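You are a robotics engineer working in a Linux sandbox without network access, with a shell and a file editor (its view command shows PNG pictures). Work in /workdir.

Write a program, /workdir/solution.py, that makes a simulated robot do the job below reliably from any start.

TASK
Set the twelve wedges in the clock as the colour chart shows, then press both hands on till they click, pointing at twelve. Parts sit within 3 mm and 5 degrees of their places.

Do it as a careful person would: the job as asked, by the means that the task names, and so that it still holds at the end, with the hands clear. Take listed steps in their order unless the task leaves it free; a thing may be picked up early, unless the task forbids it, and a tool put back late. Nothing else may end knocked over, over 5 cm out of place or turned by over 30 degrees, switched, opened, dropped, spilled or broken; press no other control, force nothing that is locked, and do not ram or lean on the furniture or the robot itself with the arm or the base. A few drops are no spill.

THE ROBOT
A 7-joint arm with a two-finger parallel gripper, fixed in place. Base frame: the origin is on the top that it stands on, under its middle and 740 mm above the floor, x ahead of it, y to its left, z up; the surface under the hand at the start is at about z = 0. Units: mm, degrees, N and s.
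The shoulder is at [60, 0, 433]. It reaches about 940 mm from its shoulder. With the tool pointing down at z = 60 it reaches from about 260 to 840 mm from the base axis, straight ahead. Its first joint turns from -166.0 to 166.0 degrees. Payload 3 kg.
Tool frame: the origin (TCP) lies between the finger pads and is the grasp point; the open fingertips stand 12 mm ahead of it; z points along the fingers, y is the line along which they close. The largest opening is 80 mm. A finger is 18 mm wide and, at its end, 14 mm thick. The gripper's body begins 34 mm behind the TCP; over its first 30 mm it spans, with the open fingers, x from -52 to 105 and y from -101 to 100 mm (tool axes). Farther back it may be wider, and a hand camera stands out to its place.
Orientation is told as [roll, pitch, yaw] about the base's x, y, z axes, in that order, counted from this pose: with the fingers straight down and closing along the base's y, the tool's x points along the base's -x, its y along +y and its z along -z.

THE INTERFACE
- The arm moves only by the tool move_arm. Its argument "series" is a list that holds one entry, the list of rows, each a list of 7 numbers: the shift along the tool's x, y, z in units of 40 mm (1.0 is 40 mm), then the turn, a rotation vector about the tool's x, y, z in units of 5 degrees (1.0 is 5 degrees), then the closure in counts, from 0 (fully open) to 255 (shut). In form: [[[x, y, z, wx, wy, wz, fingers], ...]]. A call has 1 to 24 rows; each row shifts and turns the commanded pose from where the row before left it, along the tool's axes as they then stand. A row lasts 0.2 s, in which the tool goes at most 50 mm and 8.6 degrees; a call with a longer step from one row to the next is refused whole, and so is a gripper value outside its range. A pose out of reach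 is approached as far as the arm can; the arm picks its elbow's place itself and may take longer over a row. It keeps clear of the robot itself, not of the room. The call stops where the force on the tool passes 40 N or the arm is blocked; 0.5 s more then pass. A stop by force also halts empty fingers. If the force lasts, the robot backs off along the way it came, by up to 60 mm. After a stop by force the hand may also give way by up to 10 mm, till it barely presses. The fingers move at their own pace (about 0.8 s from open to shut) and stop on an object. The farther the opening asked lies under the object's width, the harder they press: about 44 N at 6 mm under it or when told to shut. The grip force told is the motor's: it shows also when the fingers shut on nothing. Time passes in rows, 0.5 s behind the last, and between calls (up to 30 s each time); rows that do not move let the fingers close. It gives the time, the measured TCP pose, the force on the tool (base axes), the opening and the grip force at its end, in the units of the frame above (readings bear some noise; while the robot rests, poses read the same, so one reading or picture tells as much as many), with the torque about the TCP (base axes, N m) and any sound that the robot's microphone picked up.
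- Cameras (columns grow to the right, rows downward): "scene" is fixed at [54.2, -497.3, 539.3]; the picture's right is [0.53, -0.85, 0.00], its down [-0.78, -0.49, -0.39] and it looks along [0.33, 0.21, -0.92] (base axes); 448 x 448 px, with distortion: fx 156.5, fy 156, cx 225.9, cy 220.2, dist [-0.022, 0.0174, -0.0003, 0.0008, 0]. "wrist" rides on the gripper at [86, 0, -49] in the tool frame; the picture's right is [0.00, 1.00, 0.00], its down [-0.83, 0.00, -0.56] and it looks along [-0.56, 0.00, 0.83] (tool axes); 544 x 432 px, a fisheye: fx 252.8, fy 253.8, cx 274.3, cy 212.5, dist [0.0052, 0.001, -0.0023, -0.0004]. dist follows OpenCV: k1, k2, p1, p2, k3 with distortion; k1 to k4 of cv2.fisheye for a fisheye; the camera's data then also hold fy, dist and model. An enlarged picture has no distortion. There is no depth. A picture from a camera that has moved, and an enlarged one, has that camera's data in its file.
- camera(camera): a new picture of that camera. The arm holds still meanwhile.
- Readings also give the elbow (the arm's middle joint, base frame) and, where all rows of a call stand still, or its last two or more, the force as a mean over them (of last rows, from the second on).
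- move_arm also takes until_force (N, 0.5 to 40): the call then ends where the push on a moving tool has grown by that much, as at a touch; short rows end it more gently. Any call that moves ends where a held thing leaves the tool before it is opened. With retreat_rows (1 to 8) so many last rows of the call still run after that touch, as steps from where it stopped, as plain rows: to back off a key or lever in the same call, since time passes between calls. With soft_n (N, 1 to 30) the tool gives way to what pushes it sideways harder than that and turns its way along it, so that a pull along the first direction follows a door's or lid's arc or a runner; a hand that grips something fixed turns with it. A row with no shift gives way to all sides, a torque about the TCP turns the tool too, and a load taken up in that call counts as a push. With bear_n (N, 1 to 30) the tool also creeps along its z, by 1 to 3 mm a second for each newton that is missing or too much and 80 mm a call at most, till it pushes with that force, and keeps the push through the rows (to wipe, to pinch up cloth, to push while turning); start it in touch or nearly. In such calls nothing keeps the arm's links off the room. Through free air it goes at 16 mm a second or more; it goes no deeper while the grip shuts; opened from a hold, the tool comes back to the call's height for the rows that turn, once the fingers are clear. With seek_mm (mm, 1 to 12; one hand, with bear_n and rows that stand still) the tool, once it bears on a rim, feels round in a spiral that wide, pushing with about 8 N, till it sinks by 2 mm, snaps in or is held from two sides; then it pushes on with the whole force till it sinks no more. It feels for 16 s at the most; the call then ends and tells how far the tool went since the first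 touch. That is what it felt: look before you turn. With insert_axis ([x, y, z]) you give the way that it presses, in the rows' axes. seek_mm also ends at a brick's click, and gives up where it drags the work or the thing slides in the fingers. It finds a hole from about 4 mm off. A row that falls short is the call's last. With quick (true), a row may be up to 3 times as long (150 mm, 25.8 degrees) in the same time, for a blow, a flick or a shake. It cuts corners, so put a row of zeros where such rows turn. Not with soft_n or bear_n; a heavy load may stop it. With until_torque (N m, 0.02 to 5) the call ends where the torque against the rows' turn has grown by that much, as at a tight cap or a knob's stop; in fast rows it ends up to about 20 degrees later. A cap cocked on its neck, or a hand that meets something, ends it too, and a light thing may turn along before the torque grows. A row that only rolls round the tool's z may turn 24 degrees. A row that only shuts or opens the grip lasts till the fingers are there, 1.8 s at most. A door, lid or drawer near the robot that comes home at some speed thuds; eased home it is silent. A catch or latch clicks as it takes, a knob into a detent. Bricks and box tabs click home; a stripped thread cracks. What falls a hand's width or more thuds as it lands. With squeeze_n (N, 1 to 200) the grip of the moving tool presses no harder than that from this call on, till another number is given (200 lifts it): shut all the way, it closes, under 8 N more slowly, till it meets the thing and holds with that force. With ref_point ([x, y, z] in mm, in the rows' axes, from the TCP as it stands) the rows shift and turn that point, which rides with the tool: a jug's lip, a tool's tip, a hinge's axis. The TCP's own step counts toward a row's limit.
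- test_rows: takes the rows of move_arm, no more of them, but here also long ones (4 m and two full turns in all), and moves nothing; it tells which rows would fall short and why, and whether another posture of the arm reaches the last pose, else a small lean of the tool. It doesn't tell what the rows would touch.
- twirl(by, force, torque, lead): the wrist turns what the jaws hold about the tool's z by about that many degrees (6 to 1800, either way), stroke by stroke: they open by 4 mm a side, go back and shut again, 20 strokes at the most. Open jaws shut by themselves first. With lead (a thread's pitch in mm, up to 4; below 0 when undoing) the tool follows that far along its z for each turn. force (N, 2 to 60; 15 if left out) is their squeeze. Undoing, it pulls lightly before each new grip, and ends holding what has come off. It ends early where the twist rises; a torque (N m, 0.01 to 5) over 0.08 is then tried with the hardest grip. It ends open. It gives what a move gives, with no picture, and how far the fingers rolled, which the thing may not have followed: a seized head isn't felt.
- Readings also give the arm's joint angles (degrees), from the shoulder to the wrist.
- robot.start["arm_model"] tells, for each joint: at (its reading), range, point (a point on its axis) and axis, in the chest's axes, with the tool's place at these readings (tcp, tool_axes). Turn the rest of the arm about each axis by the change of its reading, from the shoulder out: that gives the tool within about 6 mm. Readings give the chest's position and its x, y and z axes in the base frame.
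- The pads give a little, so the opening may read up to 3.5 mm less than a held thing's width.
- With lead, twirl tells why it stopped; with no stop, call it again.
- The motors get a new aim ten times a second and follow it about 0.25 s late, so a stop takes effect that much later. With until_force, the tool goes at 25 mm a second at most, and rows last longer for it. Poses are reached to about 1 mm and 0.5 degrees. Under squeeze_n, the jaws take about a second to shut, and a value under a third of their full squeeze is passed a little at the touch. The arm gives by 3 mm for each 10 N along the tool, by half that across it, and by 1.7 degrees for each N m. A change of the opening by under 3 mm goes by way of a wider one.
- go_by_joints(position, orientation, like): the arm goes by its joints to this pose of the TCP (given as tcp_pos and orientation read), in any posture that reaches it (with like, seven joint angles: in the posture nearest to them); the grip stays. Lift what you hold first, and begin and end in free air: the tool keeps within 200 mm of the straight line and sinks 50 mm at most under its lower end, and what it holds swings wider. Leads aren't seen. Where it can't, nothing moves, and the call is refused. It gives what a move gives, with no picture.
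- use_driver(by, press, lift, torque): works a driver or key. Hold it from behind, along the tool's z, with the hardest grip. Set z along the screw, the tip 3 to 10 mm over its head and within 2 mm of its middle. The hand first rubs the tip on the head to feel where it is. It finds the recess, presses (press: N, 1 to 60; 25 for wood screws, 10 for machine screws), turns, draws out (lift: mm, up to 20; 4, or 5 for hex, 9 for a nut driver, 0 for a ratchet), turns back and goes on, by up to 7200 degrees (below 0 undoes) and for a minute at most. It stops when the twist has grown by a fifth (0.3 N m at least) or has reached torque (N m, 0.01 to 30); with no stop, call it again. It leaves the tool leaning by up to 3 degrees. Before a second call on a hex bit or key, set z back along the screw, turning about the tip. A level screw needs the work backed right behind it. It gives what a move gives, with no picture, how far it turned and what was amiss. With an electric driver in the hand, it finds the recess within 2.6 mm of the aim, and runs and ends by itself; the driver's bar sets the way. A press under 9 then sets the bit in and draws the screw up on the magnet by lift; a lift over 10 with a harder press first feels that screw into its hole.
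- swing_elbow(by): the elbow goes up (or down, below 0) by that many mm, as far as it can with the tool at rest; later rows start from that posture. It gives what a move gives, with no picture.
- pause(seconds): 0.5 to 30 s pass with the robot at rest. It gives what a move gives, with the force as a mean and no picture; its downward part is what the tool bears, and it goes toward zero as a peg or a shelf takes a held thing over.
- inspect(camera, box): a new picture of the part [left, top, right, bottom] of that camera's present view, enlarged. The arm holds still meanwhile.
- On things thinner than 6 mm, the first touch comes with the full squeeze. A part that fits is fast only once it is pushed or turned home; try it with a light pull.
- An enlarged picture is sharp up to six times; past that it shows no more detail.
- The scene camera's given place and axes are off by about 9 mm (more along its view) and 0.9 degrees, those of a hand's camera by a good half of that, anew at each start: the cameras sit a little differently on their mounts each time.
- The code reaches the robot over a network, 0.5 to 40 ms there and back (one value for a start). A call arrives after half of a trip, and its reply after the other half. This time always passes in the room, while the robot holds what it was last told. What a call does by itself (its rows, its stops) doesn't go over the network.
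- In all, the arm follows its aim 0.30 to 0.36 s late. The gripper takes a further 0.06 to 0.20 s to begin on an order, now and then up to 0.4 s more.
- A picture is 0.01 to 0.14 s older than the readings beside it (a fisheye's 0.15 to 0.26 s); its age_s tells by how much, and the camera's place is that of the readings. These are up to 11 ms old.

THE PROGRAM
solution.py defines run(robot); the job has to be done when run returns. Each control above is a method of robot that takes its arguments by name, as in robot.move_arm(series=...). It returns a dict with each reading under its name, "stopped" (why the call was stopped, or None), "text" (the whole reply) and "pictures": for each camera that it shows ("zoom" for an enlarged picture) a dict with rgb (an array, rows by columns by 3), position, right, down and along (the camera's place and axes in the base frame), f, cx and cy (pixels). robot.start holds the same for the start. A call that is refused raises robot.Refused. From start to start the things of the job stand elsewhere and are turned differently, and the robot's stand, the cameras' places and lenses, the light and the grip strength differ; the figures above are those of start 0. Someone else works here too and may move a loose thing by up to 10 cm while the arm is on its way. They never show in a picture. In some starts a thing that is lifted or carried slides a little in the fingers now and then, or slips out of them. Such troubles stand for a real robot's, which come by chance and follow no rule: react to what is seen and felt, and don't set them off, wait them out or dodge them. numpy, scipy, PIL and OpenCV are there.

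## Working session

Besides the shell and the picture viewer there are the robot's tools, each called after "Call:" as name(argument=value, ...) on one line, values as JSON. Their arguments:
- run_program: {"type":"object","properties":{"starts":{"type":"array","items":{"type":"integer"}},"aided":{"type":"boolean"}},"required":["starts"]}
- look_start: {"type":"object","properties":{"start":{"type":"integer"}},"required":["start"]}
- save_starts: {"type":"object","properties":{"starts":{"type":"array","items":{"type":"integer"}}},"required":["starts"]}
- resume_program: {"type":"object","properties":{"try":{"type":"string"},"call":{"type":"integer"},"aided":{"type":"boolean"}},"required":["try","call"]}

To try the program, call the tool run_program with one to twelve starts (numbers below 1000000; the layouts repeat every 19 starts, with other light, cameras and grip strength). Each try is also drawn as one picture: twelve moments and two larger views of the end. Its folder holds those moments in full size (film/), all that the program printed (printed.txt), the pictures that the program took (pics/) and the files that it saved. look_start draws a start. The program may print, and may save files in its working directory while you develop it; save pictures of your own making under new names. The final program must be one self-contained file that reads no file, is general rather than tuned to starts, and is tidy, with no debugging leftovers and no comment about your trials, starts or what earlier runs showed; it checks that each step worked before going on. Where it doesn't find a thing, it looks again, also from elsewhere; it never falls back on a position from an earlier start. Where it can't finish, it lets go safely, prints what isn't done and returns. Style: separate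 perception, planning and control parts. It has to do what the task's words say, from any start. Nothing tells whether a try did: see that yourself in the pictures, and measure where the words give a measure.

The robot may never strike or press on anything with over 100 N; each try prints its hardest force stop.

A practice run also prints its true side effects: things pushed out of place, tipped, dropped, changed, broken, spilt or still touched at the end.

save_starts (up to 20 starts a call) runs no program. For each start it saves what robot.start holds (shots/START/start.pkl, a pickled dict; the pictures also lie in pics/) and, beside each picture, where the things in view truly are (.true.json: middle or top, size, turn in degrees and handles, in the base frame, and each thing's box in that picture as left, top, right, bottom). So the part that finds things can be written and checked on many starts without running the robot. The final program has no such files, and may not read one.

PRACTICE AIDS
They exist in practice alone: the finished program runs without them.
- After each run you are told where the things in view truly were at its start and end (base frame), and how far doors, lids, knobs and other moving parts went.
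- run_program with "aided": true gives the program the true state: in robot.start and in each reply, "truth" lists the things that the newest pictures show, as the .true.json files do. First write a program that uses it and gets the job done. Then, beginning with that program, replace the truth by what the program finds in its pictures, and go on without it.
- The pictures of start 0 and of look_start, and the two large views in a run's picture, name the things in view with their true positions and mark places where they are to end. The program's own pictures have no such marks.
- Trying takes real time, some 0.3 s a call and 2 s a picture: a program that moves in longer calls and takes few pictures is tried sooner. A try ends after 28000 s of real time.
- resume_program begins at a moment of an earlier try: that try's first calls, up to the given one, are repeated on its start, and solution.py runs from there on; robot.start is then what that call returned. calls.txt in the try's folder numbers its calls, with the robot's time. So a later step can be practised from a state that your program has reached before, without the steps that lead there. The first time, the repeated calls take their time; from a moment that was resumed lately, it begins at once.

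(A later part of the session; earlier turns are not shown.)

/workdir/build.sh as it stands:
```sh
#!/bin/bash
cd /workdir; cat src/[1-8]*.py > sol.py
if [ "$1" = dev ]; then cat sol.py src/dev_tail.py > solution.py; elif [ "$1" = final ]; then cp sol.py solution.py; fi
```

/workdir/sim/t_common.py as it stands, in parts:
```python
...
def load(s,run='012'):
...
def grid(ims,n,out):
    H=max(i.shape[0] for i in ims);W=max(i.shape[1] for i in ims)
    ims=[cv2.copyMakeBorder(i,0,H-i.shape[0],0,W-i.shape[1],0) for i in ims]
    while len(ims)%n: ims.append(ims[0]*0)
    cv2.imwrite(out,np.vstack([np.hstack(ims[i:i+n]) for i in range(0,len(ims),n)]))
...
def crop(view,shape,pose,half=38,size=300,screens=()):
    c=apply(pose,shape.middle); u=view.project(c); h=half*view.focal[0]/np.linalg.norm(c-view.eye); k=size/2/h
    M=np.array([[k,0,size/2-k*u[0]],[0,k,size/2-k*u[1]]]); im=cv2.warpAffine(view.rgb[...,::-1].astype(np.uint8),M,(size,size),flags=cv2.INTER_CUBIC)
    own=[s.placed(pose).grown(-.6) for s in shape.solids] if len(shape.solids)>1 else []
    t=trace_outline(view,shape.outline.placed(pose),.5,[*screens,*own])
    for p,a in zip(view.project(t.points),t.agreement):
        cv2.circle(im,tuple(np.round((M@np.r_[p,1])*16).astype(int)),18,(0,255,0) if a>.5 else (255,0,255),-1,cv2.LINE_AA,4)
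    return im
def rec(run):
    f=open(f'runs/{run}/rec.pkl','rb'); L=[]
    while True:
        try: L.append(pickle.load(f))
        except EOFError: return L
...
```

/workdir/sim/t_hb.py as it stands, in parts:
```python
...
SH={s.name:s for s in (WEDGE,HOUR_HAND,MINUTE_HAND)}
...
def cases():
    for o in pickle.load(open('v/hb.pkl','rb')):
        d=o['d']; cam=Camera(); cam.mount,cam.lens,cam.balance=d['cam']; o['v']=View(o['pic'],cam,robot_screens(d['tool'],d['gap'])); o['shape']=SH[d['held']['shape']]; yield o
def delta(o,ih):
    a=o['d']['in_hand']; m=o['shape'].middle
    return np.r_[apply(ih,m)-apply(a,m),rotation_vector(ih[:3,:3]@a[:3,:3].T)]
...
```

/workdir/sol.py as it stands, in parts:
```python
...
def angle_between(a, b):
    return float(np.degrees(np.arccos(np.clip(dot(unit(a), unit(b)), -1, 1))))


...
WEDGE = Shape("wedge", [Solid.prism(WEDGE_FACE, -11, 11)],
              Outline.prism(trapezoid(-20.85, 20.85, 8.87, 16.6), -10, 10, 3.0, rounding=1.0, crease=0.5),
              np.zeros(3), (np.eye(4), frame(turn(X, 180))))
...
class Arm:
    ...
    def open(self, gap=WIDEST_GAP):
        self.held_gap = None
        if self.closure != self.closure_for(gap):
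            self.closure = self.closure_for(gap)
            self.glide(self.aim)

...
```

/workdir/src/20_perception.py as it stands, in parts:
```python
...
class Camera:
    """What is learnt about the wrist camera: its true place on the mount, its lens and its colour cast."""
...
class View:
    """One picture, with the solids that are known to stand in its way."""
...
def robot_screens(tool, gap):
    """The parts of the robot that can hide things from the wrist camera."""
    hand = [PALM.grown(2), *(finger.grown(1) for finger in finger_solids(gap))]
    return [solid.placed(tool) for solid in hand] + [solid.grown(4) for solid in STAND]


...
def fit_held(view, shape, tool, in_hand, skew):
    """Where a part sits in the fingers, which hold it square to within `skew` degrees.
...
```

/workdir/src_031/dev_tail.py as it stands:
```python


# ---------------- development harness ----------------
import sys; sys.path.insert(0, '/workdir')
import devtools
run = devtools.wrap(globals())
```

```bash
cd /workdir && sed -n 400,790p src/30_planning.py
```

```text
                    used.append(rays[index])
                    break
        return chosen

    def sees(self, tool, target):
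        near = target + at_height(circle(22, 6), 8)
        return not any(solid.hides(apply(tool, LENS), near).any() for solid in STAND + self.scene.chart_solids())

    # ---- Grips

    def pick_with(self, part, grip):
        """The way to take the part with that grip, or None."""
        tool = grip.tool_on(part)
        back, others = -self.APPROACH * tool[:3, 2], self.scene.obstacles(without=part, berth=8)
        if others.clearance(hand_clouds(grip.width), [tool], 1) < 0:
            return None
        itself = Obstacles(part.solids)
        for slack in (10, 7, 4.5, 3):
            clouds = hand_clouds(grip.width + 2 * slack)
            room = min(others.clearance(clouds, line_of(tool, back), 4), itself.clearance(clouds, line_of(tool, back), 4))
            if room >= 0:
                break
        else:
            return None
        clouds, around = hand_clouds(grip.width, part.shape, inverse(tool) @ part.pose), self.scene.obstacles(without=part)
        for lift in (self.LIFT * Z, self.LIFT * unit(unit(back) + Z), self.LIFT * unit(back + 10 * Z)):
            if (others.clearance(clouds, line_of(shifted(tool, 0.15 * lift), 0.85 * lift), 1) >= 0
                    and around.clearance(clouds, [shifted(tool, back), shifted(tool, lift)], 1) >= 0
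                    and self.follows(shifted(tool, back), tool, shifted(tool, lift))):
                return Pick(grip, tool, shifted(tool, back), grip.width + 2 * slack, lift, 10 - slack + 4 - room)
        return None

    def eased_grips(self, part, grips):
        """The grips that miss by the least, each eased to where it has the most room."""
        others, itself = self.scene.obstacles(without=part, berth=8), Obstacles(part.solids)

        def room(grip):
            tool, clouds = grip.tool_on(part), hand_clouds(grip.width + 9)
            way = line_of(tool, -self.APPROACH * tool[:3, 2], 28)
            rooms = [others.clearance(clouds, way, 4, -30), itself.clearance(clouds, way, 3, -30) + 1]
            if part.shape is not WEDGE:
                rooms.append(Obstacles(part.solids[1:]).clearance(hand_clouds(grip.width), [tool], 4, -30))
            return min(rooms)

        def best_ease(grip):
            def cost(angles):
                return 0.3 * np.sum(np.sin(angles) ** 2) - room(grip.eased(part.shape, np.sin(angles)))
            options = {"initial_simplex": 0.7 * np.eye(6, 5), "maxfev": 120}
            return grip.eased(part.shape, np.sin(minimize(cost, np.zeros(5), method="Nelder-Mead", options=options).x))

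        distinct = []
        for grip in sorted(grips, key=lambda grip: -room(grip)):
            if len(distinct) < 8 and not any(is_near(grip.tool, other.tool, 99, 14) for other in distinct):
                distinct.append(grip)
        return [best_ease(grip) for grip in distinct]

    def put_at(self, part, goal, in_hand, width, leeway=0.0):
        """The way to set the held part down at the goal and let go, or None. The margins may shrink by `leeway`."""
        tool, others = goal @ inverse(in_hand), self.scene.obstacles(without=part)
        way = line_of(tool, self.HOVER * Z)
        lying = [solid.grown(0.5) for other in self.scene.loose if other is not part for solid in other.solids]
        if (others.clearance(hand_clouds(width), way, 1, -leeway) < -leeway
                or lying and Obstacles(lying).clearance(hand_clouds(width, part.shape, in_hand)[2:], way, 1) < 0):
            return None
        for slack in (4.5, 3, 2):
            least = -0.3 - leeway * (slack < 3)
            room = others.clearance(hand_clouds(width + 2 * slack), way, 3, least)
            if room >= least:
                cost = 2 * (4.5 - slack) + 5 * (3 - room)
                return Put(tool, way[-1], width + 2 * slack, cost) if self.follows(way[-1], tool) else None
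        return None

    def cheapest(self, part, options, to_seat, tries=250):
        """The best step that can be made of the (cost, grip, goal) options, or None."""
        if not options:
            return None
        picks = self.postures([grip.tool_on(part) for _, grip, _ in options])
        puts = self.postures([goal @ grip.tool for _, grip, goal in options])
        costs = np.array([cost for cost, _, _ in options]) + picks[1] + puts[1]
        costs += np.nan_to_num(0.02 * np.abs(picks[0] - puts[0]).max(axis=1))
        best, known = None, {}
        for index in np.argsort(costs)[:np.isfinite(costs).sum()]:
            _, grip, goal = options[index]
            if best and (costs[index] >= best.cost or tries < 0):
                break
            if id(grip) not in known:
                known[id(grip)] = self.pick_with(part, grip)
            pick = known[id(grip)]
            put = pick and self.put_at(part, goal, inverse(grip.tool), grip.width)
            tries -= 1 if best else 0
            cost = costs[index] + pick.cost + put.cost if put else np.inf
            if cost < (best.cost if best else np.inf) and self.is_allowed(pick.tool, put.tool):
                best = Step(part, pick, to_seat, cost)
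        return best

    def usable_grips(self, part):
        return [grip for grip in grips_for(part.shape)
                if lean_of(part.pose @ grip.tool) < 68 and abs((part.pose @ grip.tool)[2, 1]) < 0.7]

    def seatings(self, part, grips):
        """The (cost, grip, goal) options to bring the part to its seat with these grips."""
        options = []
        for grip, symmetry in itertools.product(grips, part.shape.symmetries):
            goal = self.scene.seat(part) @ symmetry
            lean = lean_of(goal @ grip.tool)
            if lean < 55 and abs((goal @ grip.tool)[2, 1]) < 0.1:
                options.append((grip.cost + 0.4 * lean, grip, goal))
        return options

    def plan_fitting(self, part):
        """The step that takes the part straight from where it lies to its seat, or None."""
        options = [(cost + 0.1 * lean_of(part.pose @ grip.tool), grip, goal)
                   for cost, grip, goal in self.seatings(part, self.usable_grips(part))]
        return self.cheapest(part, options, to_seat=True)

    def plainest_seating(self, part):
        """The cost of the plainest grip with which the part can be seated, however it is picked, and the way to do it."""
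        for cost, grip, goal in sorted(self.seatings(part, grips_for(part.shape)), key=lambda option: option[0]):
            put = self.put_at(part, goal, inverse(grip.tool), grip.width)
            if put:
                return cost, put
        return np.inf, None

    def without_parts(self):
        return Planner(self.kinematics, replace(self.scene, loose=[], fitted=[]), self.can_reach)

    def bare_seating(self, part):
        """The same with no other part about."""
        key = part.name, *(self.scene.seat(part)[:2, 3] // 10)
        if key not in self.bare_seatings:
            self.bare_seatings[key] = self.without_parts().plainest_seating(part)
        return self.bare_seatings[key]

    def free_spots(self, part, near, count):
        """Level places, well clear of everything and within easy reach."""
        scene = self.scene
        grid = at_height(np.stack(np.meshgrid(np.arange(-100, 700, 20), np.arange(-700, 700, 20)), axis=-1), 10).reshape(-1, 3)
        things = scene.dial_solids() + scene.part_solids(without=part) + scene.clutter
        things += [solid.grown(70) for solid in scene.chart_solids() + [PLATE.placed(frame(origin=-70 * Z))]]
        room = np.minimum(Obstacles(things).distances(grid).min(axis=0), -Solid.prism(scene.table, -999, 999).distance(grid) - 80)
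        for board in scene.boards:
            room[np.abs(Solid.prism(board.corners[:, :2], -999, 999).distance(grid)) < 38] = 0
        reach = np.linalg.norm(grid - self.kinematics.shoulder * [1, 1, 0], axis=1)
        costs = (3 * np.maximum(85 - room, 0) + 0.1 * np.linalg.norm(grid - near, axis=1)
                 + 0.5 * np.maximum(np.abs(reach - 440) - 100, 0) + np.where(room < 45, np.inf, 0))
        spots = []
        while len(spots) < count and np.isfinite(costs.min()):
            spot = grid[costs.argmin()]
            spots.append(np.r_[spot[:2], scene.floor_at(spot)])
            costs[np.linalg.norm(grid - spot, axis=1) < 150] = np.inf
        return spots

    def restings(self, part, in_hand, spots):
        """(cost, pose) for ways to lay the held part on the spots, the nearer to flat the better."""
        ways = []
        for lean in np.arange(-60, 61, 7.5):
            axes = turn(Y, lean) @ DOWN @ in_hand[:3, :3]
            tilt = angle_between(upright_form(part.shape, frame(axes))[:3, 2], Z)
            ways.append((0.2 * abs(lean) + (tilt if tilt < (40 if part.shape is WEDGE else 30) else 50 + 0.5 * abs(tilt - 90)), axes))
        found = []
        for (cost, axes), (rank, spot) in itertools.product(sorted(ways, key=lambda way: way[0])[:7], enumerate(spots)):
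            bearing = np.degrees(np.arctan2(spot[1], spot[0]))
            height = -(part.shape.corners @ axes[2]).min()
            found += [(cost + 5 * rank, frame(turn(Z, bearing + heading) @ axes, spot + height * Z)) for heading in (0, 90, -90, 150)]
        return found

    def plan_shifting(self, part):
        """The step that takes the part to a free spot and lays it as flat as can be, or None."""
        grips = self.usable_grips(part)
        strain = self.postures([grip.tool_on(part) for grip in grips])[1] if grips else []
        grips = [grip for grip, cost in zip(grips, strain) if cost < np.inf]
        return self.shifting_with(part, grips) or self.shifting_with(part, self.eased_grips(part, grips))

    def shifting_with(self, part, grips):
        spots, chosen = self.free_spots(part, part.middle, 2), {}
        for grip in sorted(grips, key=lambda grip: grip.cost):
            if grip.tool[:3, :3].tobytes() not in chosen and self.pick_with(part, grip):
                chosen[grip.tool[:3, :3].tobytes()] = grip
        options = [(grip.cost + 0.2 * lean_of(grip.tool_on(part)) + cost, grip, goal)
                   for grip in chosen.values() for cost, goal in self.restings(part, inverse(grip.tool), spots)]
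        return self.cheapest(part, sorted(options, key=lambda option: option[0])[:1500], to_seat=False, tries=20)

    def plan_laying(self, part, in_hand, width, near):
        """The way to lay the held part on a free spot, if possible so that it can go to its seat from there; or None."""
        options = self.restings(part, in_hand, self.free_spots(part, near, 3))
        strain = self.postures([goal @ inverse(in_hand) for _, goal in options])[1] if options else []
        ranked = sorted((cost + s, index) for index, ((cost, _), s) in enumerate(zip(options, strain)) if s < np.inf)
        puts = []
        for _, index in ranked:
            goal = options[index][1]
            put = self.put_at(part, goal, in_hand, width)
            if put and self.plan_fitting(replace(part, pose=settled_on(part.shape, goal))):
                return put
            puts += [put] if put else []
            if len(puts) == 5:
                break
        return puts[0] if puts else None

    # ---- Dragging a part that the fingers cannot get round

    def lanes(self, part):
        """Level shifts by which the part can slide: first some after which it can be taken, then some that give it more room."""
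        scene, body = self.scene, apply(part.pose, part_skin(part.shape))
        body = body[body[:, 2] > body[:, 2].min() + 3]
        low = Obstacles([PEDESTAL] + scene.boards + scene.large_solids() + scene.dial_solids() + scene.part_solids(without=part))
        tall = Obstacles([PLATE.placed(frame(origin=-70 * Z))] + scene.large_solids())
        table = Solid.prism(scene.table, -999, 999)

        def merit(shift):
            middle = (part.middle + shift)[None]
            return (min(tall.distances(middle).min(), -table.distance(middle)[0], 120) + 1.5 * min(low.distances(body + shift).min(), 15)
                    - max(np.linalg.norm(middle - self.kinematics.shoulder) - 800, 0) - 0.2 * np.linalg.norm(shift))

        def frees(shift):
            moved = replace(part, pose=shifted(part.pose, shift))
            later = replace(scene, loose=[moved if other is part else other for other in scene.loose])
            return Planner(self.kinematics, later, self.can_reach).plan_shifting(moved)

        least, shifts, distinct = min(low.distances(body).min(), 2) - 0.3, [], []
        for heading in at_height(circle(1, 72), 0):
            free = itertools.takewhile(lambda length: low.distances(body + length * heading).min() > least, range(5, 141, 5))
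            shifts += [length * heading for length in free if length % 15 == 5 and length > 5]
        for shift in sorted(shifts, key=merit, reverse=True):
            if all(np.linalg.norm(shift - other) > 22 for other in distinct) and merit(shift) > merit(0 * Z) - 35:
                distinct.append(shift)
        yield from itertools.islice(filter(frees, distinct[:30]), 3)
        yield from [shift for shift in distinct if merit(shift) > merit(0 * Z) + 5][:2]

    def drags_along(self, part, shift, others):
        """(cost, pose) for the best ways to hold a fingertip over the part's top and draw it along by that shift."""
        clouds, body = hand_clouds(WIDEST_GAP), part.solids[0]
        top = body.planes[body.planes[:, 2].argmax()]
        tips = np.array([(x, y, FINGERTIP) for x in (-9, 9) for y in (-WIDEST_GAP / 2 - 14, WIDEST_GAP / 2 + 14)])

        def tool_for(heading, lean, roll, x, y):
            axes, spot = turn(Z, heading) @ turn(Y, lean) @ turn(X, roll) @ DOWN, part.middle + (x, y, 0)
            return frame(axes, spot - (top[:3] @ spot + top[3]) / top[2] * Z - axes @ tips[(tips @ axes[2]).argmin()])

        def cost(numbers):
            """The fingertip is best well inside the top and behind its middle, lest the part tip over."""
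            tool, offset = tool_for(*numbers), np.r_[numbers[3:], 0]
            way = line_of(shifted(tool, -Z), shift, 50) + [shifted(tool, -self.APPROACH * tool[:3, 2])]
            inside = -Solid.prism(body.corners[:, :2], -999, 999).distance((part.middle + offset)[None])[0]
            return (-3 * others.clearance(clouds, way, 8, -25) + 0.1 * (abs(numbers[1]) + abs(numbers[2]))
                    + 0.4 * np.linalg.norm(offset + 5 * unit(shift)) + 10 * max(5 - inside, 0) + 5 * max(6 - abs(numbers[2]), 0))

        starts = np.array(list(itertools.product(range(0, 360, 20), range(-60, 61, 12), (-22, -8, 8, 22), [0], [0])), float)
        costs = self.postures([tool_for(*start) for start in starts])[1]
        costs[costs < np.inf] += [cost(start) for start in starts[costs < np.inf]]
        simplex, found = np.eye(6, 5) * (8, 6, 6, 4, 4), []
        while len(found) < 10 and costs.min() < np.inf:
            start = starts[costs.argmin()]
            found.append(minimize(cost, start, method="Nelder-Mead", options={"initial_simplex": start + simplex, "maxfev": 150}))
            costs[np.abs(starts - start).max(axis=1) < 15] = np.inf
        return [(result.fun, tool_for(*result.x)) for result in sorted(found, key=lambda result: result.fun)]

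    def plan_dragging(self, part):
        """The step that draws the part to a roomier place under a fingertip, or None."""
        around, clouds = self.scene.obstacles(), hand_clouds(WIDEST_GAP)
        for shift, berth in ((shift, berth) for shift in self.lanes(part) for berth in (24, 8)):
            others = self.scene.obstacles(without=part, berth=berth)
            for cost, pressed in self.drags_along(part, shift, others):
                tool, back = shifted(pressed, self.SKIM * Z), -self.APPROACH * pressed[:3, 2]
                ways = line_of(tool, back) + line_of(pressed, shift) + line_of(shifted(tool, shift), back)
                if (others.clearance(clouds, ways, 1) >= 0 and Obstacles(part.solids).clearance(clouds, line_of(tool, back), 3) > 2
                        and around.clearance(clouds, [shifted(tool, back), shifted(tool, back + shift)], 1) >= 0
                        and self.follows(shifted(tool, back), pressed, shifted(pressed, shift)) and self.is_allowed(pressed)):
                    return Step(part, Drag(tool, shifted(tool, back), shift), False, cost)
        return None

    # ---- The order of the work

    def urgency(self, part):
        """Cramped seats, and then parts that lie close to the stand, are best dealt with while the dial is empty."""
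        cost = self.bare_seating(part)[0]
        by_stand = PLATE.distance(np.array([[*part.middle[:2], 80]]))[0] < 70
        return 100 * (part in self.hemmed_in) + (1 + cost if 6 < cost < np.inf else by_stand)

    def plan_making_way(self, part):
        """The step that shifts the part, or another that is in the way of taking it or of seating it; or None."""
        if self.plainest_seating(part)[1]:
            step = self.plan_shifting(part) or self.plan_dragging(part)
            if step:
                return step
            step = self.without_parts().plan_shifting(part)
            way = step and (step.move.opening, [step.move.tool, step.move.before, shifted(step.move.tool, step.move.lift)])
        else:
            put = self.bare_seating(part)[1]
            way = put and (put.opening, [put.tool, put.above])
        others = self.scene.loose + (self.scene.fitted if part.shape is WEDGE else [])
        for other in sorted(others, key=lambda other: other in self.scene.fitted) if way else ():
            in_the_way = Obstacles(other.solids).clearance(hand_clouds(way[0]), way[1], 4) < 3
            in_the_seat = overlap(other, replace(part, pose=self.scene.seat(part)))
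            step = other is not part and (in_the_way or in_the_seat) and self.plan_shifting(other)
            if step:
                self.hemmed_in.add(part)
                return replace(step, for_sake_of=part)
        return None

    def next_step(self, parts):
        """What to do next for these parts, given in their order of preference; or None."""
        awkward = []
        for part in parts:
            step = self.plan_fitting(part)
            if self.urgency(part):
                step = step or self.plan_making_way(part)
            if step and (self.urgency(part) or step.cost < self.EASY):
                return step
            awkward += [step] if step else []
        if awkward:
            return min(awkward, key=lambda step: step.cost)
        return next(filter(None, (self.plan_making_way(part) for part in parts if not self.urgency(part))), None)

    # ---- Paths

    def sweep(self, a, b):
        """The postures and tool poses that the arm passes as its joints turn evenly from a to b."""
        ends = self.kinematics.forward(np.array([a, b]))[0]
        count = int(max(np.abs(b - a).max() / 4, np.linalg.norm(ends[1, :3, 3] - ends[0, :3, 3]) / 15)) + 3
        postures = a + np.linspace(0, 1, count)[:, None] * (b - a)
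        return postures, self.kinematics.forward(postures)[0]

    def legs(self, a, b):
        """The ends of the legs from a to b, each so straight that the robot has no cause to go another way."""
        places = self.sweep(a, b)[1][:, :3, 3]
        aside = np.linalg.norm(np.cross(places - places[0], unit(places[-1] - places[0])), axis=1)
        if aside.max() < 150 and places[:, 2].min() > min(places[0, 2], places[-1, 2]) - 30:
            return [b]
        return self.legs(a, (a + b) / 2) + self.legs((a + b) / 2, b)

    def swing_is_clear(self, a, b, clouds, obstacles, room):
        """Whether the joints can turn evenly from a to b. Close to the ends, their own room will do."""
        postures, tools = self.sweep(a, b)
        links = self.link_clearance(postures)
        if links.min() < min(0, links[0], links[-1]):
            return False
        strides = np.linalg.norm(np.diff(tools[:, :3, 3], axis=0), axis=1) + np.abs(b - a).max() / len(tools)
        travelled = np.r_[0, np.cumsum(strides)]
        first, last = (obstacles.clearance(clouds, [tool], room) - 1 for tool in tools[[0, -1]])
        needed = np.minimum(room, np.minimum(first + 0.15 * travelled, last + 0.15 * (travelled[-1] - travelled)))
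        return all(obstacles.clearance(clouds, [tool], room) >= need for tool, need in zip(tools[1:-1], needed[1:-1]))

    def path(self, start, tool, clouds):
        """(pose, posture) stations that lead from the start posture to the pose, or None."""
        goal = self.postures([tool])[0][0]
        if np.isnan(goal).any():
            return None
        obstacles, here = self.scene.obstacles(), self.kinematics.tool_at(start)

        def raised(pose, posture, rise, inward):
            toward = unit((self.kinematics.shoulder - pose[:3, 3]) * [1, 1, 0])
            return self.kinematics.solve([shifted(pose, rise * Z + inward * toward)], [posture])[0]

        def tucked(posture):
            return np.array([posture[0] + posture[2] * np.cos(np.radians(posture[1])), -15, 0, 150, 0, 45, posture[6]])

        steps = ((40, 0), (90, 0), (60, 60), (60, -60), (150, 0), (130, 120))
        routes = [[]] + [[raised(blend(here, tool, 0.5), (start + goal) / 2, *step)] for step in steps]
        for step in steps:
            leave, arrive = raised(here, start, *step), raised(tool, goal, *step)
            routes += [[leave], [arrive], [leave, arrive]]
        for step in steps:
            leave, arrive = raised(here, start, *step), raised(tool, goal, *step)
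            across = [tucked(start) + share * (tucked(goal) - tucked(start)) for share in (0, 0.33, 0.67, 1)]
            routes += [[leave, (across[0] + across[3]) / 2, arrive], [leave, *across, arrive], across]
        for route in routes:
            stations = np.array([start, *route, goal])
            if np.isnan(stations).any():
                continue
            legs = list(zip(stations, stations[1:]))
            if (obstacles.clearance(clouds, self.kinematics.forward(stations)[0][1:-1], 12) >= 10
                    and all(self.swing_is_clear(a, b, clouds, obstacles, 15) for a, b in legs)):
                ends = [end for a, b in legs for end in self.legs(a, b)]
                return [(self.kinematics.tool_at(end), end) for end in ends[:-1]] + [(tool, goal)]
        return None

    def ways_out(self, posture, tool, clouds):
        """Poses a little way off in freer air that the arm reaches in a straight line, the best first."""
        obstacles, inward = self.scene.obstacles(), unit((self.kinematics.shoulder - tool[:3, 3]) * [1, 1, 0])
        ways = [Z, -tool[:3, 2], Z + inward, Z - inward] * bool(tool[2, 3] < 400) + [inward, -inward]
        goals = [shifted(tool, 70 * unit(way)) for way in ways]
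        turns = np.abs(self.kinematics.solve(goals, [posture] * len(goals)) - posture).max(axis=1)
        least = min(obstacles.clearance(clouds, [tool], 1, -50), 0) - 1
        goals = [goal for goal, degrees in zip(goals, turns)
                 if degrees < 35 and obstacles.clearance(clouds, line_of(tool, (goal - tool)[:3, 3]), 1, least) >= least]
        return sorted(goals, key=lambda goal: -round(obstacles.clearance(clouds, [goal], 30) / 10))
```

```bash
cd /workdir && cat t_hb.py && cat t_common.py && cat tv.py && ls v | head -50 && ls runs | tail -15
```

```text
"""benchmark of held-part pictures"""
from t_common import *
SH={s.name:s for s in (WEDGE,HOUR_HAND,MINUTE_HAND)}
def build():
    H=pickle.load(open('v/held.pkl','rb')); out=[]
    for run in sorted({o['run'] for o in H}):
        L=rec(run); S={d['n']:d for d in pickle.load(open(f'v/hover_{run}.pkl','rb')) if d['kind']=='measure_held'}
        for o in H:
            if o['run']==run and o['k']==0:
                d=S[o['n']]; r=L[o['n']][2]['pictures']['zoom']; r=dict(r,rgb=np.asarray(r['rgb'],np.uint8))
                out.append(dict(run=run,n=o['n'],w=o['w'],true=o['true'],tilt=o['tilt'],d=d,pic=r,old=o['d'],score=o['score']))
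    pickle.dump(out,open('v/hb.pkl','wb'))
def cases():
    for o in pickle.load(open('v/hb.pkl','rb')):
        d=o['d']; cam=Camera(); cam.mount,cam.lens,cam.balance=d['cam']; o['v']=View(o['pic'],cam,robot_screens(d['tool'],d['gap'])); o['shape']=SH[d['held']['shape']]; yield o
def delta(o,ih):
    a=o['d']['in_hand']; m=o['shape'].middle
    return np.r_[apply(ih,m)-apply(a,m),rotation_vector(ih[:3,:3]@a[:3,:3].T)]
if __name__=='__main__': build()
import pickle,time,numpy as np,cv2
from sol import *
import sol
np.set_printoptions(linewidth=200,suppress=True,precision=2)
STARTS=(1,3,4,8,9,11,14,17)
def ori2R(o): return Rotation.from_euler('xyz',o,degrees=True).as_matrix()@np.diag([-1.,1,-1])
def load(s,run='012'):
    L=pickle.load(open(f'runs/{run}_start{s}/log.pkl','rb'))
    try: T=pickle.load(open(f'runs/{run}_start{s}/truth.pkl','rb'))
    except OSError: T=None
    cam=Camera(); V={}; tool=None
    for tag,r in L:
        if 'tcp_pos' in r: tool=frame(ori2R(r['orientation']),r['tcp_pos']); gap=r['finger_gap']
        for k,p in r.get('pictures',{}).items():
            if k=='scene': continue
            scr=sol.robot_screens(tool,gap) if tool is not None and hasattr(sol,'robot_screens') else ()
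            v=View(p,cam,scr); v.tool=tool; V.setdefault(tag,[]).append(v)
    return V,T,cam
def true_dial(T):
    d=T['clock dial']; a=d['yaw']+90; return level_frame(*d['centre'][:2],0,a)@frame(origin=(-10,0,0))
def draw(view,outline,pose,im=None,reach=1,screens=(),k=1):
    if im is None: im=cv2.resize(view.rgb[...,::-1].astype(np.uint8),None,fx=k,fy=k,interpolation=cv2.INTER_CUBIC)
    t=trace_outline(view,outline.placed(pose),reach,screens)
    for p,a in zip(view.project(t.points),t.agreement):
        cv2.circle(im,tuple(np.round(((p+.5)*k-.5)*16).astype(int)),12,(0,255,0) if a>.5 else (255,0,255),-1,cv2.LINE_AA,4)
    return im
def grid(ims,n,out):
    H=max(i.shape[0] for i in ims);W=max(i.shape[1] for i in ims)
    ims=[cv2.copyMakeBorder(i,0,H-i.shape[0],0,W-i.shape[1],0) for i in ims]
    while len(ims)%n: ims.append(ims[0]*0)
    cv2.imwrite(out,np.vstack([np.hstack(ims[i:i+n]) for i in range(0,len(ims),n)]))
def loadc(s,run='012'):
    V,T,cam=load(s,run); cam.mount,dial,cam.lens=pickle.load(open('v/mounts.pkl','rb'))[s]; return V,T,cam,dial
def crop(view,shape,pose,half=38,size=300,screens=()):
    c=apply(pose,shape.middle); u=view.project(c); h=half*view.focal[0]/np.linalg.norm(c-view.eye); k=size/2/h
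    M=np.array([[k,0,size/2-k*u[0]],[0,k,size/2-k*u[1]]]); im=cv2.warpAffine(view.rgb[...,::-1].astype(np.uint8),M,(size,size),flags=cv2.INTER_CUBIC)
    own=[s.placed(pose).grown(-.6) for s in shape.solids] if len(shape.solids)>1 else []
    t=trace_outline(view,shape.outline.placed(pose),.5,[*screens,*own])
    for p,a in zip(view.project(t.points),t.agreement):
        cv2.circle(im,tuple(np.round((M@np.r_[p,1])*16).astype(int)),18,(0,255,0) if a>.5 else (255,0,255),-1,cv2.LINE_AA,4)
    return im
def rec(run):
    f=open(f'runs/{run}/rec.pkl','rb'); L=[]
    while True:
        try: L.append(pickle.load(f))
        except EOFError: return L
def tool_of(r): return frame(ori2R(r['orientation']),r['tcp_pos'])
def cam_of(run):
    import re
    t=[l for l in open(f'runs/{run}/trace.txt') if '<tune_camera' in l][0]; b=re.findall(r'\[([^\]]*)\]',t)
    m=np.array(b[0].split(),float); cam=Camera(); cam.mount=nudge(np.r_[m[:3],np.radians(m[3:])]); cam.lens=np.array(b[1].split(),float)/1000
    return cam
def view_at(L,n,cam):
    k=n
    while not isinstance(L[k][2],dict) or 'tcp_pos' not in L[k][2]: k-=1
    r=L[k][2]; p=L[n][2]['pictures']; p=p.get('zoom') or p['wrist']
    v=View(p,cam,robot_screens(tool_of(r),r['finger_gap'])); v.tool=tool_of(r); v.truth={t['name']:t for t in L[n][2].get('truth',[])}; return v
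class End(Exception): pass
class Replay:
    class Refused(Exception): pass
    def __init__(s,L,upto): s.L=L; s.start=L[0][2]; s.n=0; s.upto=upto
    def __getattr__(s,name):
        def call(**k):
            s.n+=1
            if s.n>s.upto or s.n>=len(s.L) or s.L[s.n][0]!=name: raise End(s.n)
            r=s.L[s.n][2]
            if isinstance(r,tuple): raise s.Refused(r[1])
            return r
        return call
def old_module(run):
    import types
    src=open(f'runs/{run}/solution.py').read().split('# ---------------- development')[0]; import sys
    m=types.ModuleType('old'); sys.modules['old']=m; exec(compile(src,f'runs/{run}/solution.py','exec'),m.__dict__); return m
def replay(run,upto,m=None):
    m=m or old_module(run); r=Replay(rec(run),upto); j=m.Job(r)
    try: j.work()
    except End as e: print('ended at',e)
    return m,j
def yaw_of(p): return float(np.degrees(np.arctan2(p[1,0],p[0,0])))
ASKED=[0]
def oracle(t):
    ASKED[0]+=1; return Obstacles([COLUMN]).clearance(hand_clouds(80),[t],20)>10
def state(run,n=0):
    """scene saved by t_state.py -> (dict, scene, planner)"""
    d=pickle.load(open(f'v/state_{run}_{n}.pkl' if n else f'runs/{run}/survey.pkl','rb')); shapes={s.name:s for s in (WEDGE,HOUR_HAND,MINUTE_HAND)}
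    mk=lambda p:Part(**{k:v for k,v in dict(p,shape=shapes[p['shape']]).items() if k!='colours'})
    s=Scene(d['table'],d['chart'],d['dial'],[Solid(c) for c in d['boards']],[Solid(c) for c in d['clutter']],[mk(p) for p in d['loose']],[mk(p) for p in d['fitted']])
    d['held']=d['held'] and mk(d['held'])
    return d,s,Planner(Kinematics(d['start']),s,oracle)
def snap_scene(d,start=None):
    shapes={s.name:s for s in (WEDGE,HOUR_HAND,MINUTE_HAND)}; mk=lambda p:Part(**dict(p,shape=shapes[p['shape']]))
    return Scene(d['table'],d['chart'],d['dial'],[Solid(c) for c in d['boards']],[Solid(c) for c in d['clutter']],[mk(p) for p in d['loose']],[mk(p) for p in d['fitted']])
def snap(run,n):
    d=[s for s in pickle.load(open(f'v/hover_{run}.pkl','rb')) if s['n']<=n][-1]; s=snap_scene(d)
    return d,s,Planner(Kinematics(pickle.load(open(f'runs/{run}/survey.pkl','rb'))['start']),s,oracle)
"""compact trace: python tv.py run [from [to]]; -a for all lines"""
import sys,re
a=[x for x in sys.argv[1:] if x!='-a']; full='-a' in sys.argv
lo=int(a[1]) if len(a)>1 else 0; hi=int(a[2]) if len(a)>2 else 10**9
out=[]
for l in open(f'runs/{a[0]}/trace.txt'):
    m=re.match(r'\s*(\d+)\s+(\d+)\s+(\d+) (.*)',l)
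    if not m: out.append(l.rstrip()); continue
    n,t=int(m[1]),m[4].strip()
    if not lo<=n<=hi: continue
    t=re.sub(r'\s+',' ',t).replace('[ ','[').replace(' ]',']')
    if not full:
        sc=re.search(r'Fit\(([\d.]+),(\d+)',t)
        if t.startswith(('>search','<search','>look_for','<back_off','<pick_up True','<sort_out','<shut True','>feel')): continue
        if t.startswith('~move_arm') and 'touch' in t and 'heard' not in t: continue
        if t.startswith('<fit_dial') and (float(sc[1])>.8 or int(sc[2])<20): continue
        if t.startswith('<fit_resting') and float(sc[1])>.75: continue
        if t.startswith('<fit_held'):
            d=[abs(float(x)) for x in re.search(r'd\[(.*)\]',t)[1].split()]
            if float(sc[1])>.82 and max(d)<1.5: continue
        if t.startswith('<lower_into'):
            e=[float(x) for x in re.search(r'err\[(.*?)\]',t)[1].split()]
            if e[2]<1.5: continue
        if t.startswith('<settle True'): continue
        if t.startswith('<check_seated') and 'True' in t: out[-1]+=' OK'; continue
        if t.startswith('<find_parts'): t='<found '+' '.join(re.findall(r'(\w{3})\[[^\]]*\]t\d+s0(\.\d+)',t).__iter__().__class__ and [x+y for x,y in re.findall(r'(\w{3})\[[^\]]*\]t\d+s0(\.\d+)',t)]); out[-1]+=' '+t; continue
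        if t.startswith('<next_step'): pend=t.split('seat=')[1].replace('True cost ','c').replace('False cost ','SHIFT c'); continue
        if t.startswith('>pick_up'): t+=' '+globals().get('pend','')
        t=t.replace('>pick_up ','').replace('Pick','')
    out.append(f'{n} {t}'[:230])
print('\n'.join(out))
a.jpg
a.png
a1.png
a9.png
b.png
bad_dial_12_12_0.pkl
bad_dial_12_12_1.pkl
bad_dial_12_6_0.pkl
bad_dial_12_6_1.pkl
bad_dial_12_9_1.pkl
bad_dial_14_0_0.pkl
bad_dial_14_0_1.pkl
bad_dial_14_12_0.pkl
bad_dial_14_3_0.pkl
bad_dial_14_3_1.pkl
bad_dial_14_6_1.pkl
bad_dial_14_9_0.pkl
bad_dial_14_9_1.pkl
bad_dial_16_0_0.pkl
bad_dial_1_0_0.pkl
bad_dial_5_0_0.pkl
bad_dial_5_0_1.pkl
bad_dial_5_3_0.pkl
bad_part_12_3_3.pkl
bad_part_1_1_1.pkl
bad_part_5_2_1.pkl
col.png
colours.pkl
det1.log
dialfit.pkl
hb.pkl
held.pkl
hover_023_start39.pkl
hover_023_start40.pkl
hover_023_start42.pkl
hover_023_start43.pkl
hover_023_start45.pkl
hover_023_start46.pkl
hover_023_start47.pkl
hover_023_start48.pkl
hover_023_start49.pkl
hover_023_start50.pkl
hover_023_start52.pkl
hover_023_start55.pkl
hover_031_start61.pkl
loose14.pkl
m_scene0.jpg
m_scene1.jpg
m_wrist0.jpg
m_wrist1.jpg
028_start50
029_start50
030_start50
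031_start43
031_start50
031_start55
031_start57
031_start58
031_start60
031_start61
031_start63
031_start70
031_start72
031_start73
031_start75
```

```bash
cd /workdir && ./build.sh && cat > t_roll.py <<'E'
from t_hb import *
run='031_start61'; L=rec(run)
for d in pickle.load(open(f'v/hover_{run}.pkl','rb')):
    if d['kind']=='measure_held' and d['n']>780:
        cam=Camera(); cam.mount,cam.lens,cam.balance=d['cam']
        v=View(L[d['n']][2]['pictures']['zoom'],cam,robot_screens(d['tool'],d['gap'])); sh=SH[d['held']['shape']]
        t=time.time(); f=fit_held(v,sh,d['tool'],d['in_hand'],1.0)
        print(d['n'],sh.name,round(f.score,2),round(f.count),delta(dict(d=d,shape=sh),f.pose),round(time.time()-t,1))
for o in cases():
    if o['shape'] is not WEDGE:
        d=o['d']; f=fit_held(o['v'],o['shape'],d['tool'],d['in_hand'],1.0)
        print(o['run'],o['n'],o['shape'].name,round(f.score,2),delta(o,f.pose),'true',delta(o,o['true']))
E
python t_roll.py
```

```text
798 minute hand 0.88 59 [-0.01 -0.   -1.39  0.32 -0.01 15.41] 0.6
800 minute hand 0.88 59 [-0.01 -0.   -1.38  0.29 -0.01 15.39] 0.6Traceback (most recent call last):
  File "/workdir/t_roll.py", line 12, in <module>
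    print(o['run'],o['n'],o['shape'].name,round(f.score,2),delta(o,f.pose),'true',delta(o,o['true']))
                                                                                  ~~~~~^^^^^^^^^^^^^
  File "/workdir/t_hb.py", line 18, in delta
    return np.r_[apply(ih,m)-apply(a,m),rotation_vector(ih[:3,:3]@a[:3,:3].T)]
                 ~~~~~^^^^^^
  File "/workdir/sol.py", line 63, in apply
    return np.asarray(points) @ pose[:3, :3].T + pose[:3, 3]
                                ~~~~^^^^^^^^
IndexError: too many indices for array: array is 1-dimensional, but 2 were indexed
```

```bash
cd /workdir && python tv.py 031_start61 640 860 -a | cut -c1-220 | head -90
```

```text
641 <fit_held Fit(0.92,37) d[-0.02 -0.06 -0.57 0. -0.05 -0.]
641 <fit_dial Fit(0.94,41) d[-0.1 0.01 0. 0.03]
644 ~move_arm stopped in row 4: touch [312.9, 362.4, 46.9] F[-0.3, 0.1, -0.1]
644 <lower_into err[0.13 0.74 5.57] rot[0. -0.05 0.16] lean0
644 >feel_for_opening Put(lean0)
648 <feel_for_opening True
649 <settle True h0.8
653 <fit_dial Fit(0.95,70) d[-0.26 0.11 0. -0.04]
653 <check_seated wedge 10 fitted=True [-0.08 -0.35 -0. -0.04 0.02 -0.08]
653 <next_step wedge 11 seat=True cost 13
653 >pick_up wedge 11 Pick(w44 open64 lean0 at[344. -156. 22.])
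657 <fit_resting Fit(0.95,55) d[0.33 0.25 -0. -0. 0. 0.43] z11.0
659 <shut True gap 43.6 for 43.7
660 <pick_up True
663 <fit_held Fit(0.90,38) d[0. 0.1 -0.29 0. -0.15 0.]
663 <fit_dial Fit(0.95,58) d[-0.28 -0.02 0. -0.1]
666 ~move_arm stopped in row 8: touch [352.7, 334.5, 40.7] F[0.5, -0.8, 0.0]
666 <lower_into err[0.17 0.25 0.39] rot[-0.1 0.05 0.23] lean0
666 <settle True h0.4
670 <fit_dial Fit(0.83,48) d[0.08 -0.06 0. -0.02]
670 <check_seated wedge 11 fitted=True [0.23 0.03 0.06 0.08 0. -0.28]
670 <next_step wedge 12 seat=True cost 70
670 >pick_up wedge 12 Pick(w36 open56 lean30 at[256. 4. 30.])
675 <fit_resting Fit(0.95,41) d[0.74 0.19 0. -0. 0. 0.77] z19.0
677 <shut True gap 34.4 for 35.6
678 <pick_up True
682 <fit_held Fit(0.81,37) d[0.01 0.04 0.55 0.05 0.01 0.11]
682 <fit_dial Fit(0.94,21) d[0.16 -0.33 0. 0.05]
685 ~move_arm stopped in row 8: touch [387.1, 292.8, 42.6] F[-1.1, 0.3, 0.4]
685 <lower_into err[0.49 0.24 -0.62] rot[-0.18 -0.19 0.15] lean30
685 <settle True h-0.6
689 <fit_dial Fit(0.79,22) d[0.18 0.37 0. -0.1]
689 <check_seated wedge 12 fitted=True [0.2 -0.04 0.01 -0. 0.01 -0.51]
690 >examine [282.2 273.8 -0.] 150
699 <fit_dial Fit(0.88,400) d[-0.37 0.1 -0. 0.09]
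699 <find_parts
699 <sort_out loose 3 fitted 11
699 >search
699 <next_step wedge 8 seat=True cost 11
699 >pick_up wedge 8 Pick(w44 open64 lean3 at[220. 343. 44.])
703 <fit_resting Fit(0.91,44) d[0.41 -0.72 0.02 -4.77 1.08 -1.18] z31.0
706 <shut True gap 43.2 for 43.7
707 <pick_up True
710 <fit_held Fit(0.89,40) d[0.03 -0.06 0.37 0. -0.09 -0.01]
710 <fit_dial Fit(0.93,32) d[-0.36 0.78 0. -0.06]
713 ~move_arm stopped in row 8: touch [219.1, 343.4, 43.7] F[-1.2, -0.3, 0.4]
713 <lower_into err[-0.51 -0.62 -0.37] rot[-0.25 -0.09 0.38] lean7
713 <settle True h-0.4
717 <fit_dial Fit(0.85,30) d[-0.31 -0.12 0. -0.1]
717 <check_seated wedge 8 fitted=True [0.09 0.13 -0. 0.02 0.01 -0.44]
718 >examine [281.1 274.4 -0.] 150
727 <fit_dial Fit(0.88,398) d[0.51 0.02 -0. 0.14]
727 <find_parts
727 <sort_out loose 2 fitted 12
727 <next_step hour hand seat=True cost 30
727 >pick_up hour hand Pick(w18 open38 lean3 at[456. 541. 20.])
730 <fit_resting Fit(0.82,67) d[-0.18 0.44 0.33 0.04 -0.31 -0.04] z2.8
733 <shut True gap 17.3 for 18.0
734 ~move_arm stopped in row 7: the held thing left the tool; the commanded pose is [455.7, 540.0, 84.4] F[-1.0, 0.4, 1.3]
734 >back_off
736 <back_off True
737 >look_for_lost [455.7 540. 84.4]
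737 >examine [455.7 540. 84.4] 190
746 <fit_dial Fit(0.91,10) d[0.57 -0.34 0. 0.37]
746 <find_parts hou[457. 540. 8.]t19s0.84
746 <sort_out loose 2 fitted 12
746 >search
746 <next_step hour hand seat=False cost 40
746 >pick_up hour hand Pick(w18 open38 lean26 at[455. 539. 21.])
750 <fit_resting Fit(0.79,56) d[0.04 -0.15 0.02 0.11 -0.03 0.08] z2.4
753 <shut True gap 16.5 for 18.0
754 <pick_up True
754 >lay_down
756 <fit_held Fit(0.82,27) d[0. -0.06 -1.23 -0.17 0. 0.18]
758 ~move_arm stopped in row 11: touch [242.9, 525.1, 24.6] F[0.5, -0.5, 0.4]
760 >look_for_lost [240.7 520.3 13.9]
760 >examine [240.7 520.3 13.9] 190
769 <fit_dial Fit(0.89,84) d[0.24 0.2 0. -0.06]
769 <find_parts hou[324. 360. 7.]t9s0.68 hou[240. 519. 14.]t0s0.95
769 <sort_out loose 2 fitted 12
769 >search
769 <next_step hour hand seat=True cost 9
769 >pick_up hour hand Pick(w18 open38 lean0 at[240. 519. 23.])
773 <fit_resting Fit(0.91,59) d[0.08 -0.16 0. -0. -0. 0.35] z8.0
775 <shut True gap 17.2 for 18.0
776 <pick_up True
779 <fit_held Fit(0.84,30) d[0. -0.03 0.06 0.02 -0.02 0.09]
779 <fit_dial Fit(0.79,69) d[-0.45 -0.61 0. 0.17]
782 ~move_arm stopped in row 12: touch ['heard: snap'] [281.6, 274.2, 43.5] F[-1.3, 0.0, -1.2]
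782 <lower_into err[0.23 0.18 0.24] rot[-0.08 -0.12 -0.37] lean0
```

```bash
cd /workdir && cat t_replay.py && sed -i "s/,'true',delta(o,o\['true'\]))/,'true',o['true'])/" t_roll.py && python t_roll.py && python - <<'E'
from t_common import *
L=rec('031_start61')
for n in (693,696,699,703):
    r=L[n][2]
    for t in r.get('truth',[]):
        if 'brown' in t['name'] or 'dial' in t['name']: print(n,L[n][0],{k:v for k,v in t.items() if k!='box'})
E
```

```text
"""replays runs; dumps the job's state at each fit_held / check_seated to v/hover_RUN.pkl"""
from t_common import *
import sys
def pk(p): return dict(shape=p.shape.name,pose=p.pose,score=p.score,colour_costs=p.colour_costs,hour=p.hour,on_dial=p.on_dial)
for run in sys.argv[1:]:
    m=old_module(run); r=Replay(rec(run),10**6); j=m.Job(r); out=[]
    def snap(kind,**k):
        s=j.scene
        out.append(dict(k,kind=kind,n=r.n,table=s.table,chart=s.chart,dial=s.dial,boards=[b.corners for b in s.boards],clutter=[b.corners for b in s.clutter],loose=[pk(p) for p in s.loose],fitted=[pk(p) for p in s.fitted],
          held=j.held and pk(j.held),in_hand=j.in_hand,skew=j.grip and j.grip.skew,posture=j.arm.posture,gap=j.arm.gap,tool=j.arm.tool,chart_colours=j.chart_colours,cam=(j.camera.mount,j.camera.lens,j.camera.balance)))
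    def wrap(name):
        f=getattr(m.Job,name)
        def w(self,*a,**k):
            snap(name,**({'part':pk(a[0])} if name in('check_seated','still_there') else {})); return f(self,*a,**k)
        setattr(m.Job,name,w)
    for name in ('measure_held','check_seated','still_there','let_go','is_done'): wrap(name)
    try: j.work()
    except End as e: print(run,'ended at',e,'of',len(r.L))
    pickle.dump(out,open(f'v/hover_{run}.pkl','wb')); print(run,len(out),flush=True)
798 minute hand 0.88 59 [-0.01 -0.   -1.39  0.32 -0.01 15.41] 0.6
800 minute hand 0.88 59 [-0.01 -0.   -1.38  0.29 -0.01 15.39] 0.6
023_start39 451 hour hand 0.91 [-0.02  0.09 -0.14 -0.01  0.11  0.18] true [1.   0.45 0.27]
023_start39 468 minute hand 0.85 [ 0.   -0.03  0.33  0.04 -0.01  0.14] true [-0.39 -0.19 -0.65]
023_start40 466 hour hand 0.67 [-0.   -0.04 -0.31  0.01 -0.01  0.12] true [-0.05  0.67  0.12]
023_start40 505 minute hand 0.85 [-0.01  0.07 -0.09 -0.03 -0.03  0.41] true [ 0.81 -2.44 -0.16]
023_start42 451 hour hand 0.73 [ 0.   -0.01 -0.98  0.03 -0.09 -0.  ] true [ 0.62 -1.49 -0.47]
023_start42 469 minute hand 0.79 [-0.    0.06 -0.87 -0.17 -0.07  0.29] true [-0.22 -0.56 -1.13]
023_start45 420 hour hand 0.91 [ 0.    0.1   0.15 -0.15  0.02  0.2 ] true [ 0.47 -0.05 -0.  ]
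023_start45 440 minute hand 0.88 [-0.    0.   -0.44  0.09  0.   -0.02] true [0.76 0.66 0.2 ]
023_start46 523 hour hand 0.86 [ -0.01   0.03  -1.08  -7.86   0.95 -11.73] true [ 0.29  0.46 -2.09]
023_start46 547 hour hand 0.84 [ 0.    0.06  0.21 -0.05 -0.01 -0.22] true [-0.21 -1.02 -0.02]
023_start46 565 minute hand 0.88 [ 0.01  0.05 -0.15 -0.03 -0.08  0.05] true [-0.22  0.88 -0.06]
023_start47 499 hour hand 0.82 [ 0.    0.08  0.2  -0.06  0.02 -0.24] true [ 0.2   1.21 -0.18]
023_start47 518 minute hand 0.88 [-0.   -0.07 -1.65  0.12 -0.1  -0.8 ] true [ 0.67  0.45 -0.52]
023_start47 558 minute hand 0.87 [-0.01 -0.02 -0.66 -0.01  0.03  0.22] true [ 0.71  0.53 -0.1 ]
023_start47 598 minute hand 0.87 [-0.01  0.01 -0.43  0.03  0.05 -0.33] true [-0.01  0.    0.1 ]
023_start47 638 minute hand 0.88 [-0.   -0.05 -0.24  0.06  0.02 -0.44] true [ 0.16  1.14 -0.33]
023_start47 678 minute hand 0.86 [-0.   -0.1  -0.29  0.1   0.02 -0.59] true [ 0.41  0.09 -0.5 ]
023_start48 619 hour hand 0.85 [-0.   -0.04  0.41  0.02 -0.04 -0.24] true [ 0.37  0.91 -0.26]
023_start48 637 minute hand 0.87 [ 0.01  0.08 -0.23 -0.05 -0.07  0.02] true [ 0.58  0.4  -0.33]
023_start48 677 minute hand 0.87 [ 0.01  0.06 -0.2  -0.04 -0.08  0.21] true [ 0.54  0.43 -1.33]
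023_start49 437 hour hand 0.69 [-0.   -0.03 -0.71  0.    0.01 -0.  ] true [ 0.05 -0.82 -0.56]
023_start49 455 minute hand 0.84 [ 0.   -0.01 -0.39 -0.04 -0.    0.01] true [ 0.38  0.29 -0.13]
023_start52 549 hour hand 0.88 [ 0.01 -0.04 -0.56 -0.14 -0.04  0.14] true [-0.75  0.14 -0.48]
023_start52 566 minute hand 0.91 [ 0.   -0.19  0.28  0.15  0.05 -0.63] true [ 0.19  1.06 -0.26]
023_start55 465 hour hand 0.66 [-0.   -0.04  0.02  0.01 -0.01 -0.  ] true [ 0.03 -0.18 -0.42]
693 inspect {'name': 'clock dial', 'centre': [292.0, 276.0, 25.0], 'size': [256.0, 276.0, 50.0], 'yaw': -80.0, 'tilt': 0, 'foot_top_z': [0.0, 50.0]}
693 inspect {'name': 'brown wedge', 'centre': [221.0, 345.0, 31.0], 'size': [36.0, 44.0, 22.0], 'yaw': 40.0, 'tilt': 0, 'foot_top_z': [20.0, 42.0]}
696 inspect {'name': 'clock dial', 'centre': [292.0, 276.0, 25.0], 'size': [256.0, 276.0, 50.0], 'yaw': -80.0, 'tilt': 0, 'foot_top_z': [0.0, 50.0]}
696 inspect {'name': 'brown wedge', 'centre': [221.0, 345.0, 31.0], 'size': [36.0, 44.0, 22.0], 'yaw': 40.0, 'tilt': 0, 'foot_top_z': [20.0, 42.0]}
699 inspect {'name': 'clock dial', 'centre': [292.0, 276.0, 25.0], 'size': [256.0, 276.0, 50.0], 'yaw': -80.0, 'tilt': 0, 'foot_top_z': [0.0, 50.0]}
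699 inspect {'name': 'brown wedge', 'centre': [221.0, 345.0, 31.0], 'size': [36.0, 44.0, 22.0], 'yaw': 40.0, 'tilt': 0, 'foot_top_z': [20.0, 42.0]}
703 inspect {'name': 'clock dial', 'centre': [292.0, 276.0, 25.0], 'size': [256.0, 276.0, 50.0], 'yaw': -80.0, 'tilt': 0, 'foot_top_z': [0.0, 50.0]}
703 inspect {'name': 'brown wedge', 'centre': [221.0, 345.0, 31.0], 'size': [36.0, 44.0, 22.0], 'yaw': 40.0, 'tilt': 0, 'foot_top_z': [20.0, 42.0]}
```

```bash
cd /workdir && cat > t_a.py <<'E'
from t_hb import *
ims=[]
for o in cases():
    if o['run']=='023_start46' and o['n']==523:
        d=o['d']; f=fit_held(o['v'],o['shape'],d['tool'],d['in_hand'],1.0)
        ims+=[crop(o['v'],o['shape'],d['tool']@p,40,420) for p in (d['in_hand'],f.pose)]
        print(o['tilt'], angle_between((d['tool']@f.pose)[:3,2],Z),angle_between((d['tool']@d['in_hand'])[:3,2],Z))
grid(ims,2,'v/a.png')
E
python t_a.py; (python t_replay.py 031_start63 031_start72 > v/rp.log 2>&1 &) 
```

```text
(30, 30) 28.190434521420926 27.0081494783879
```

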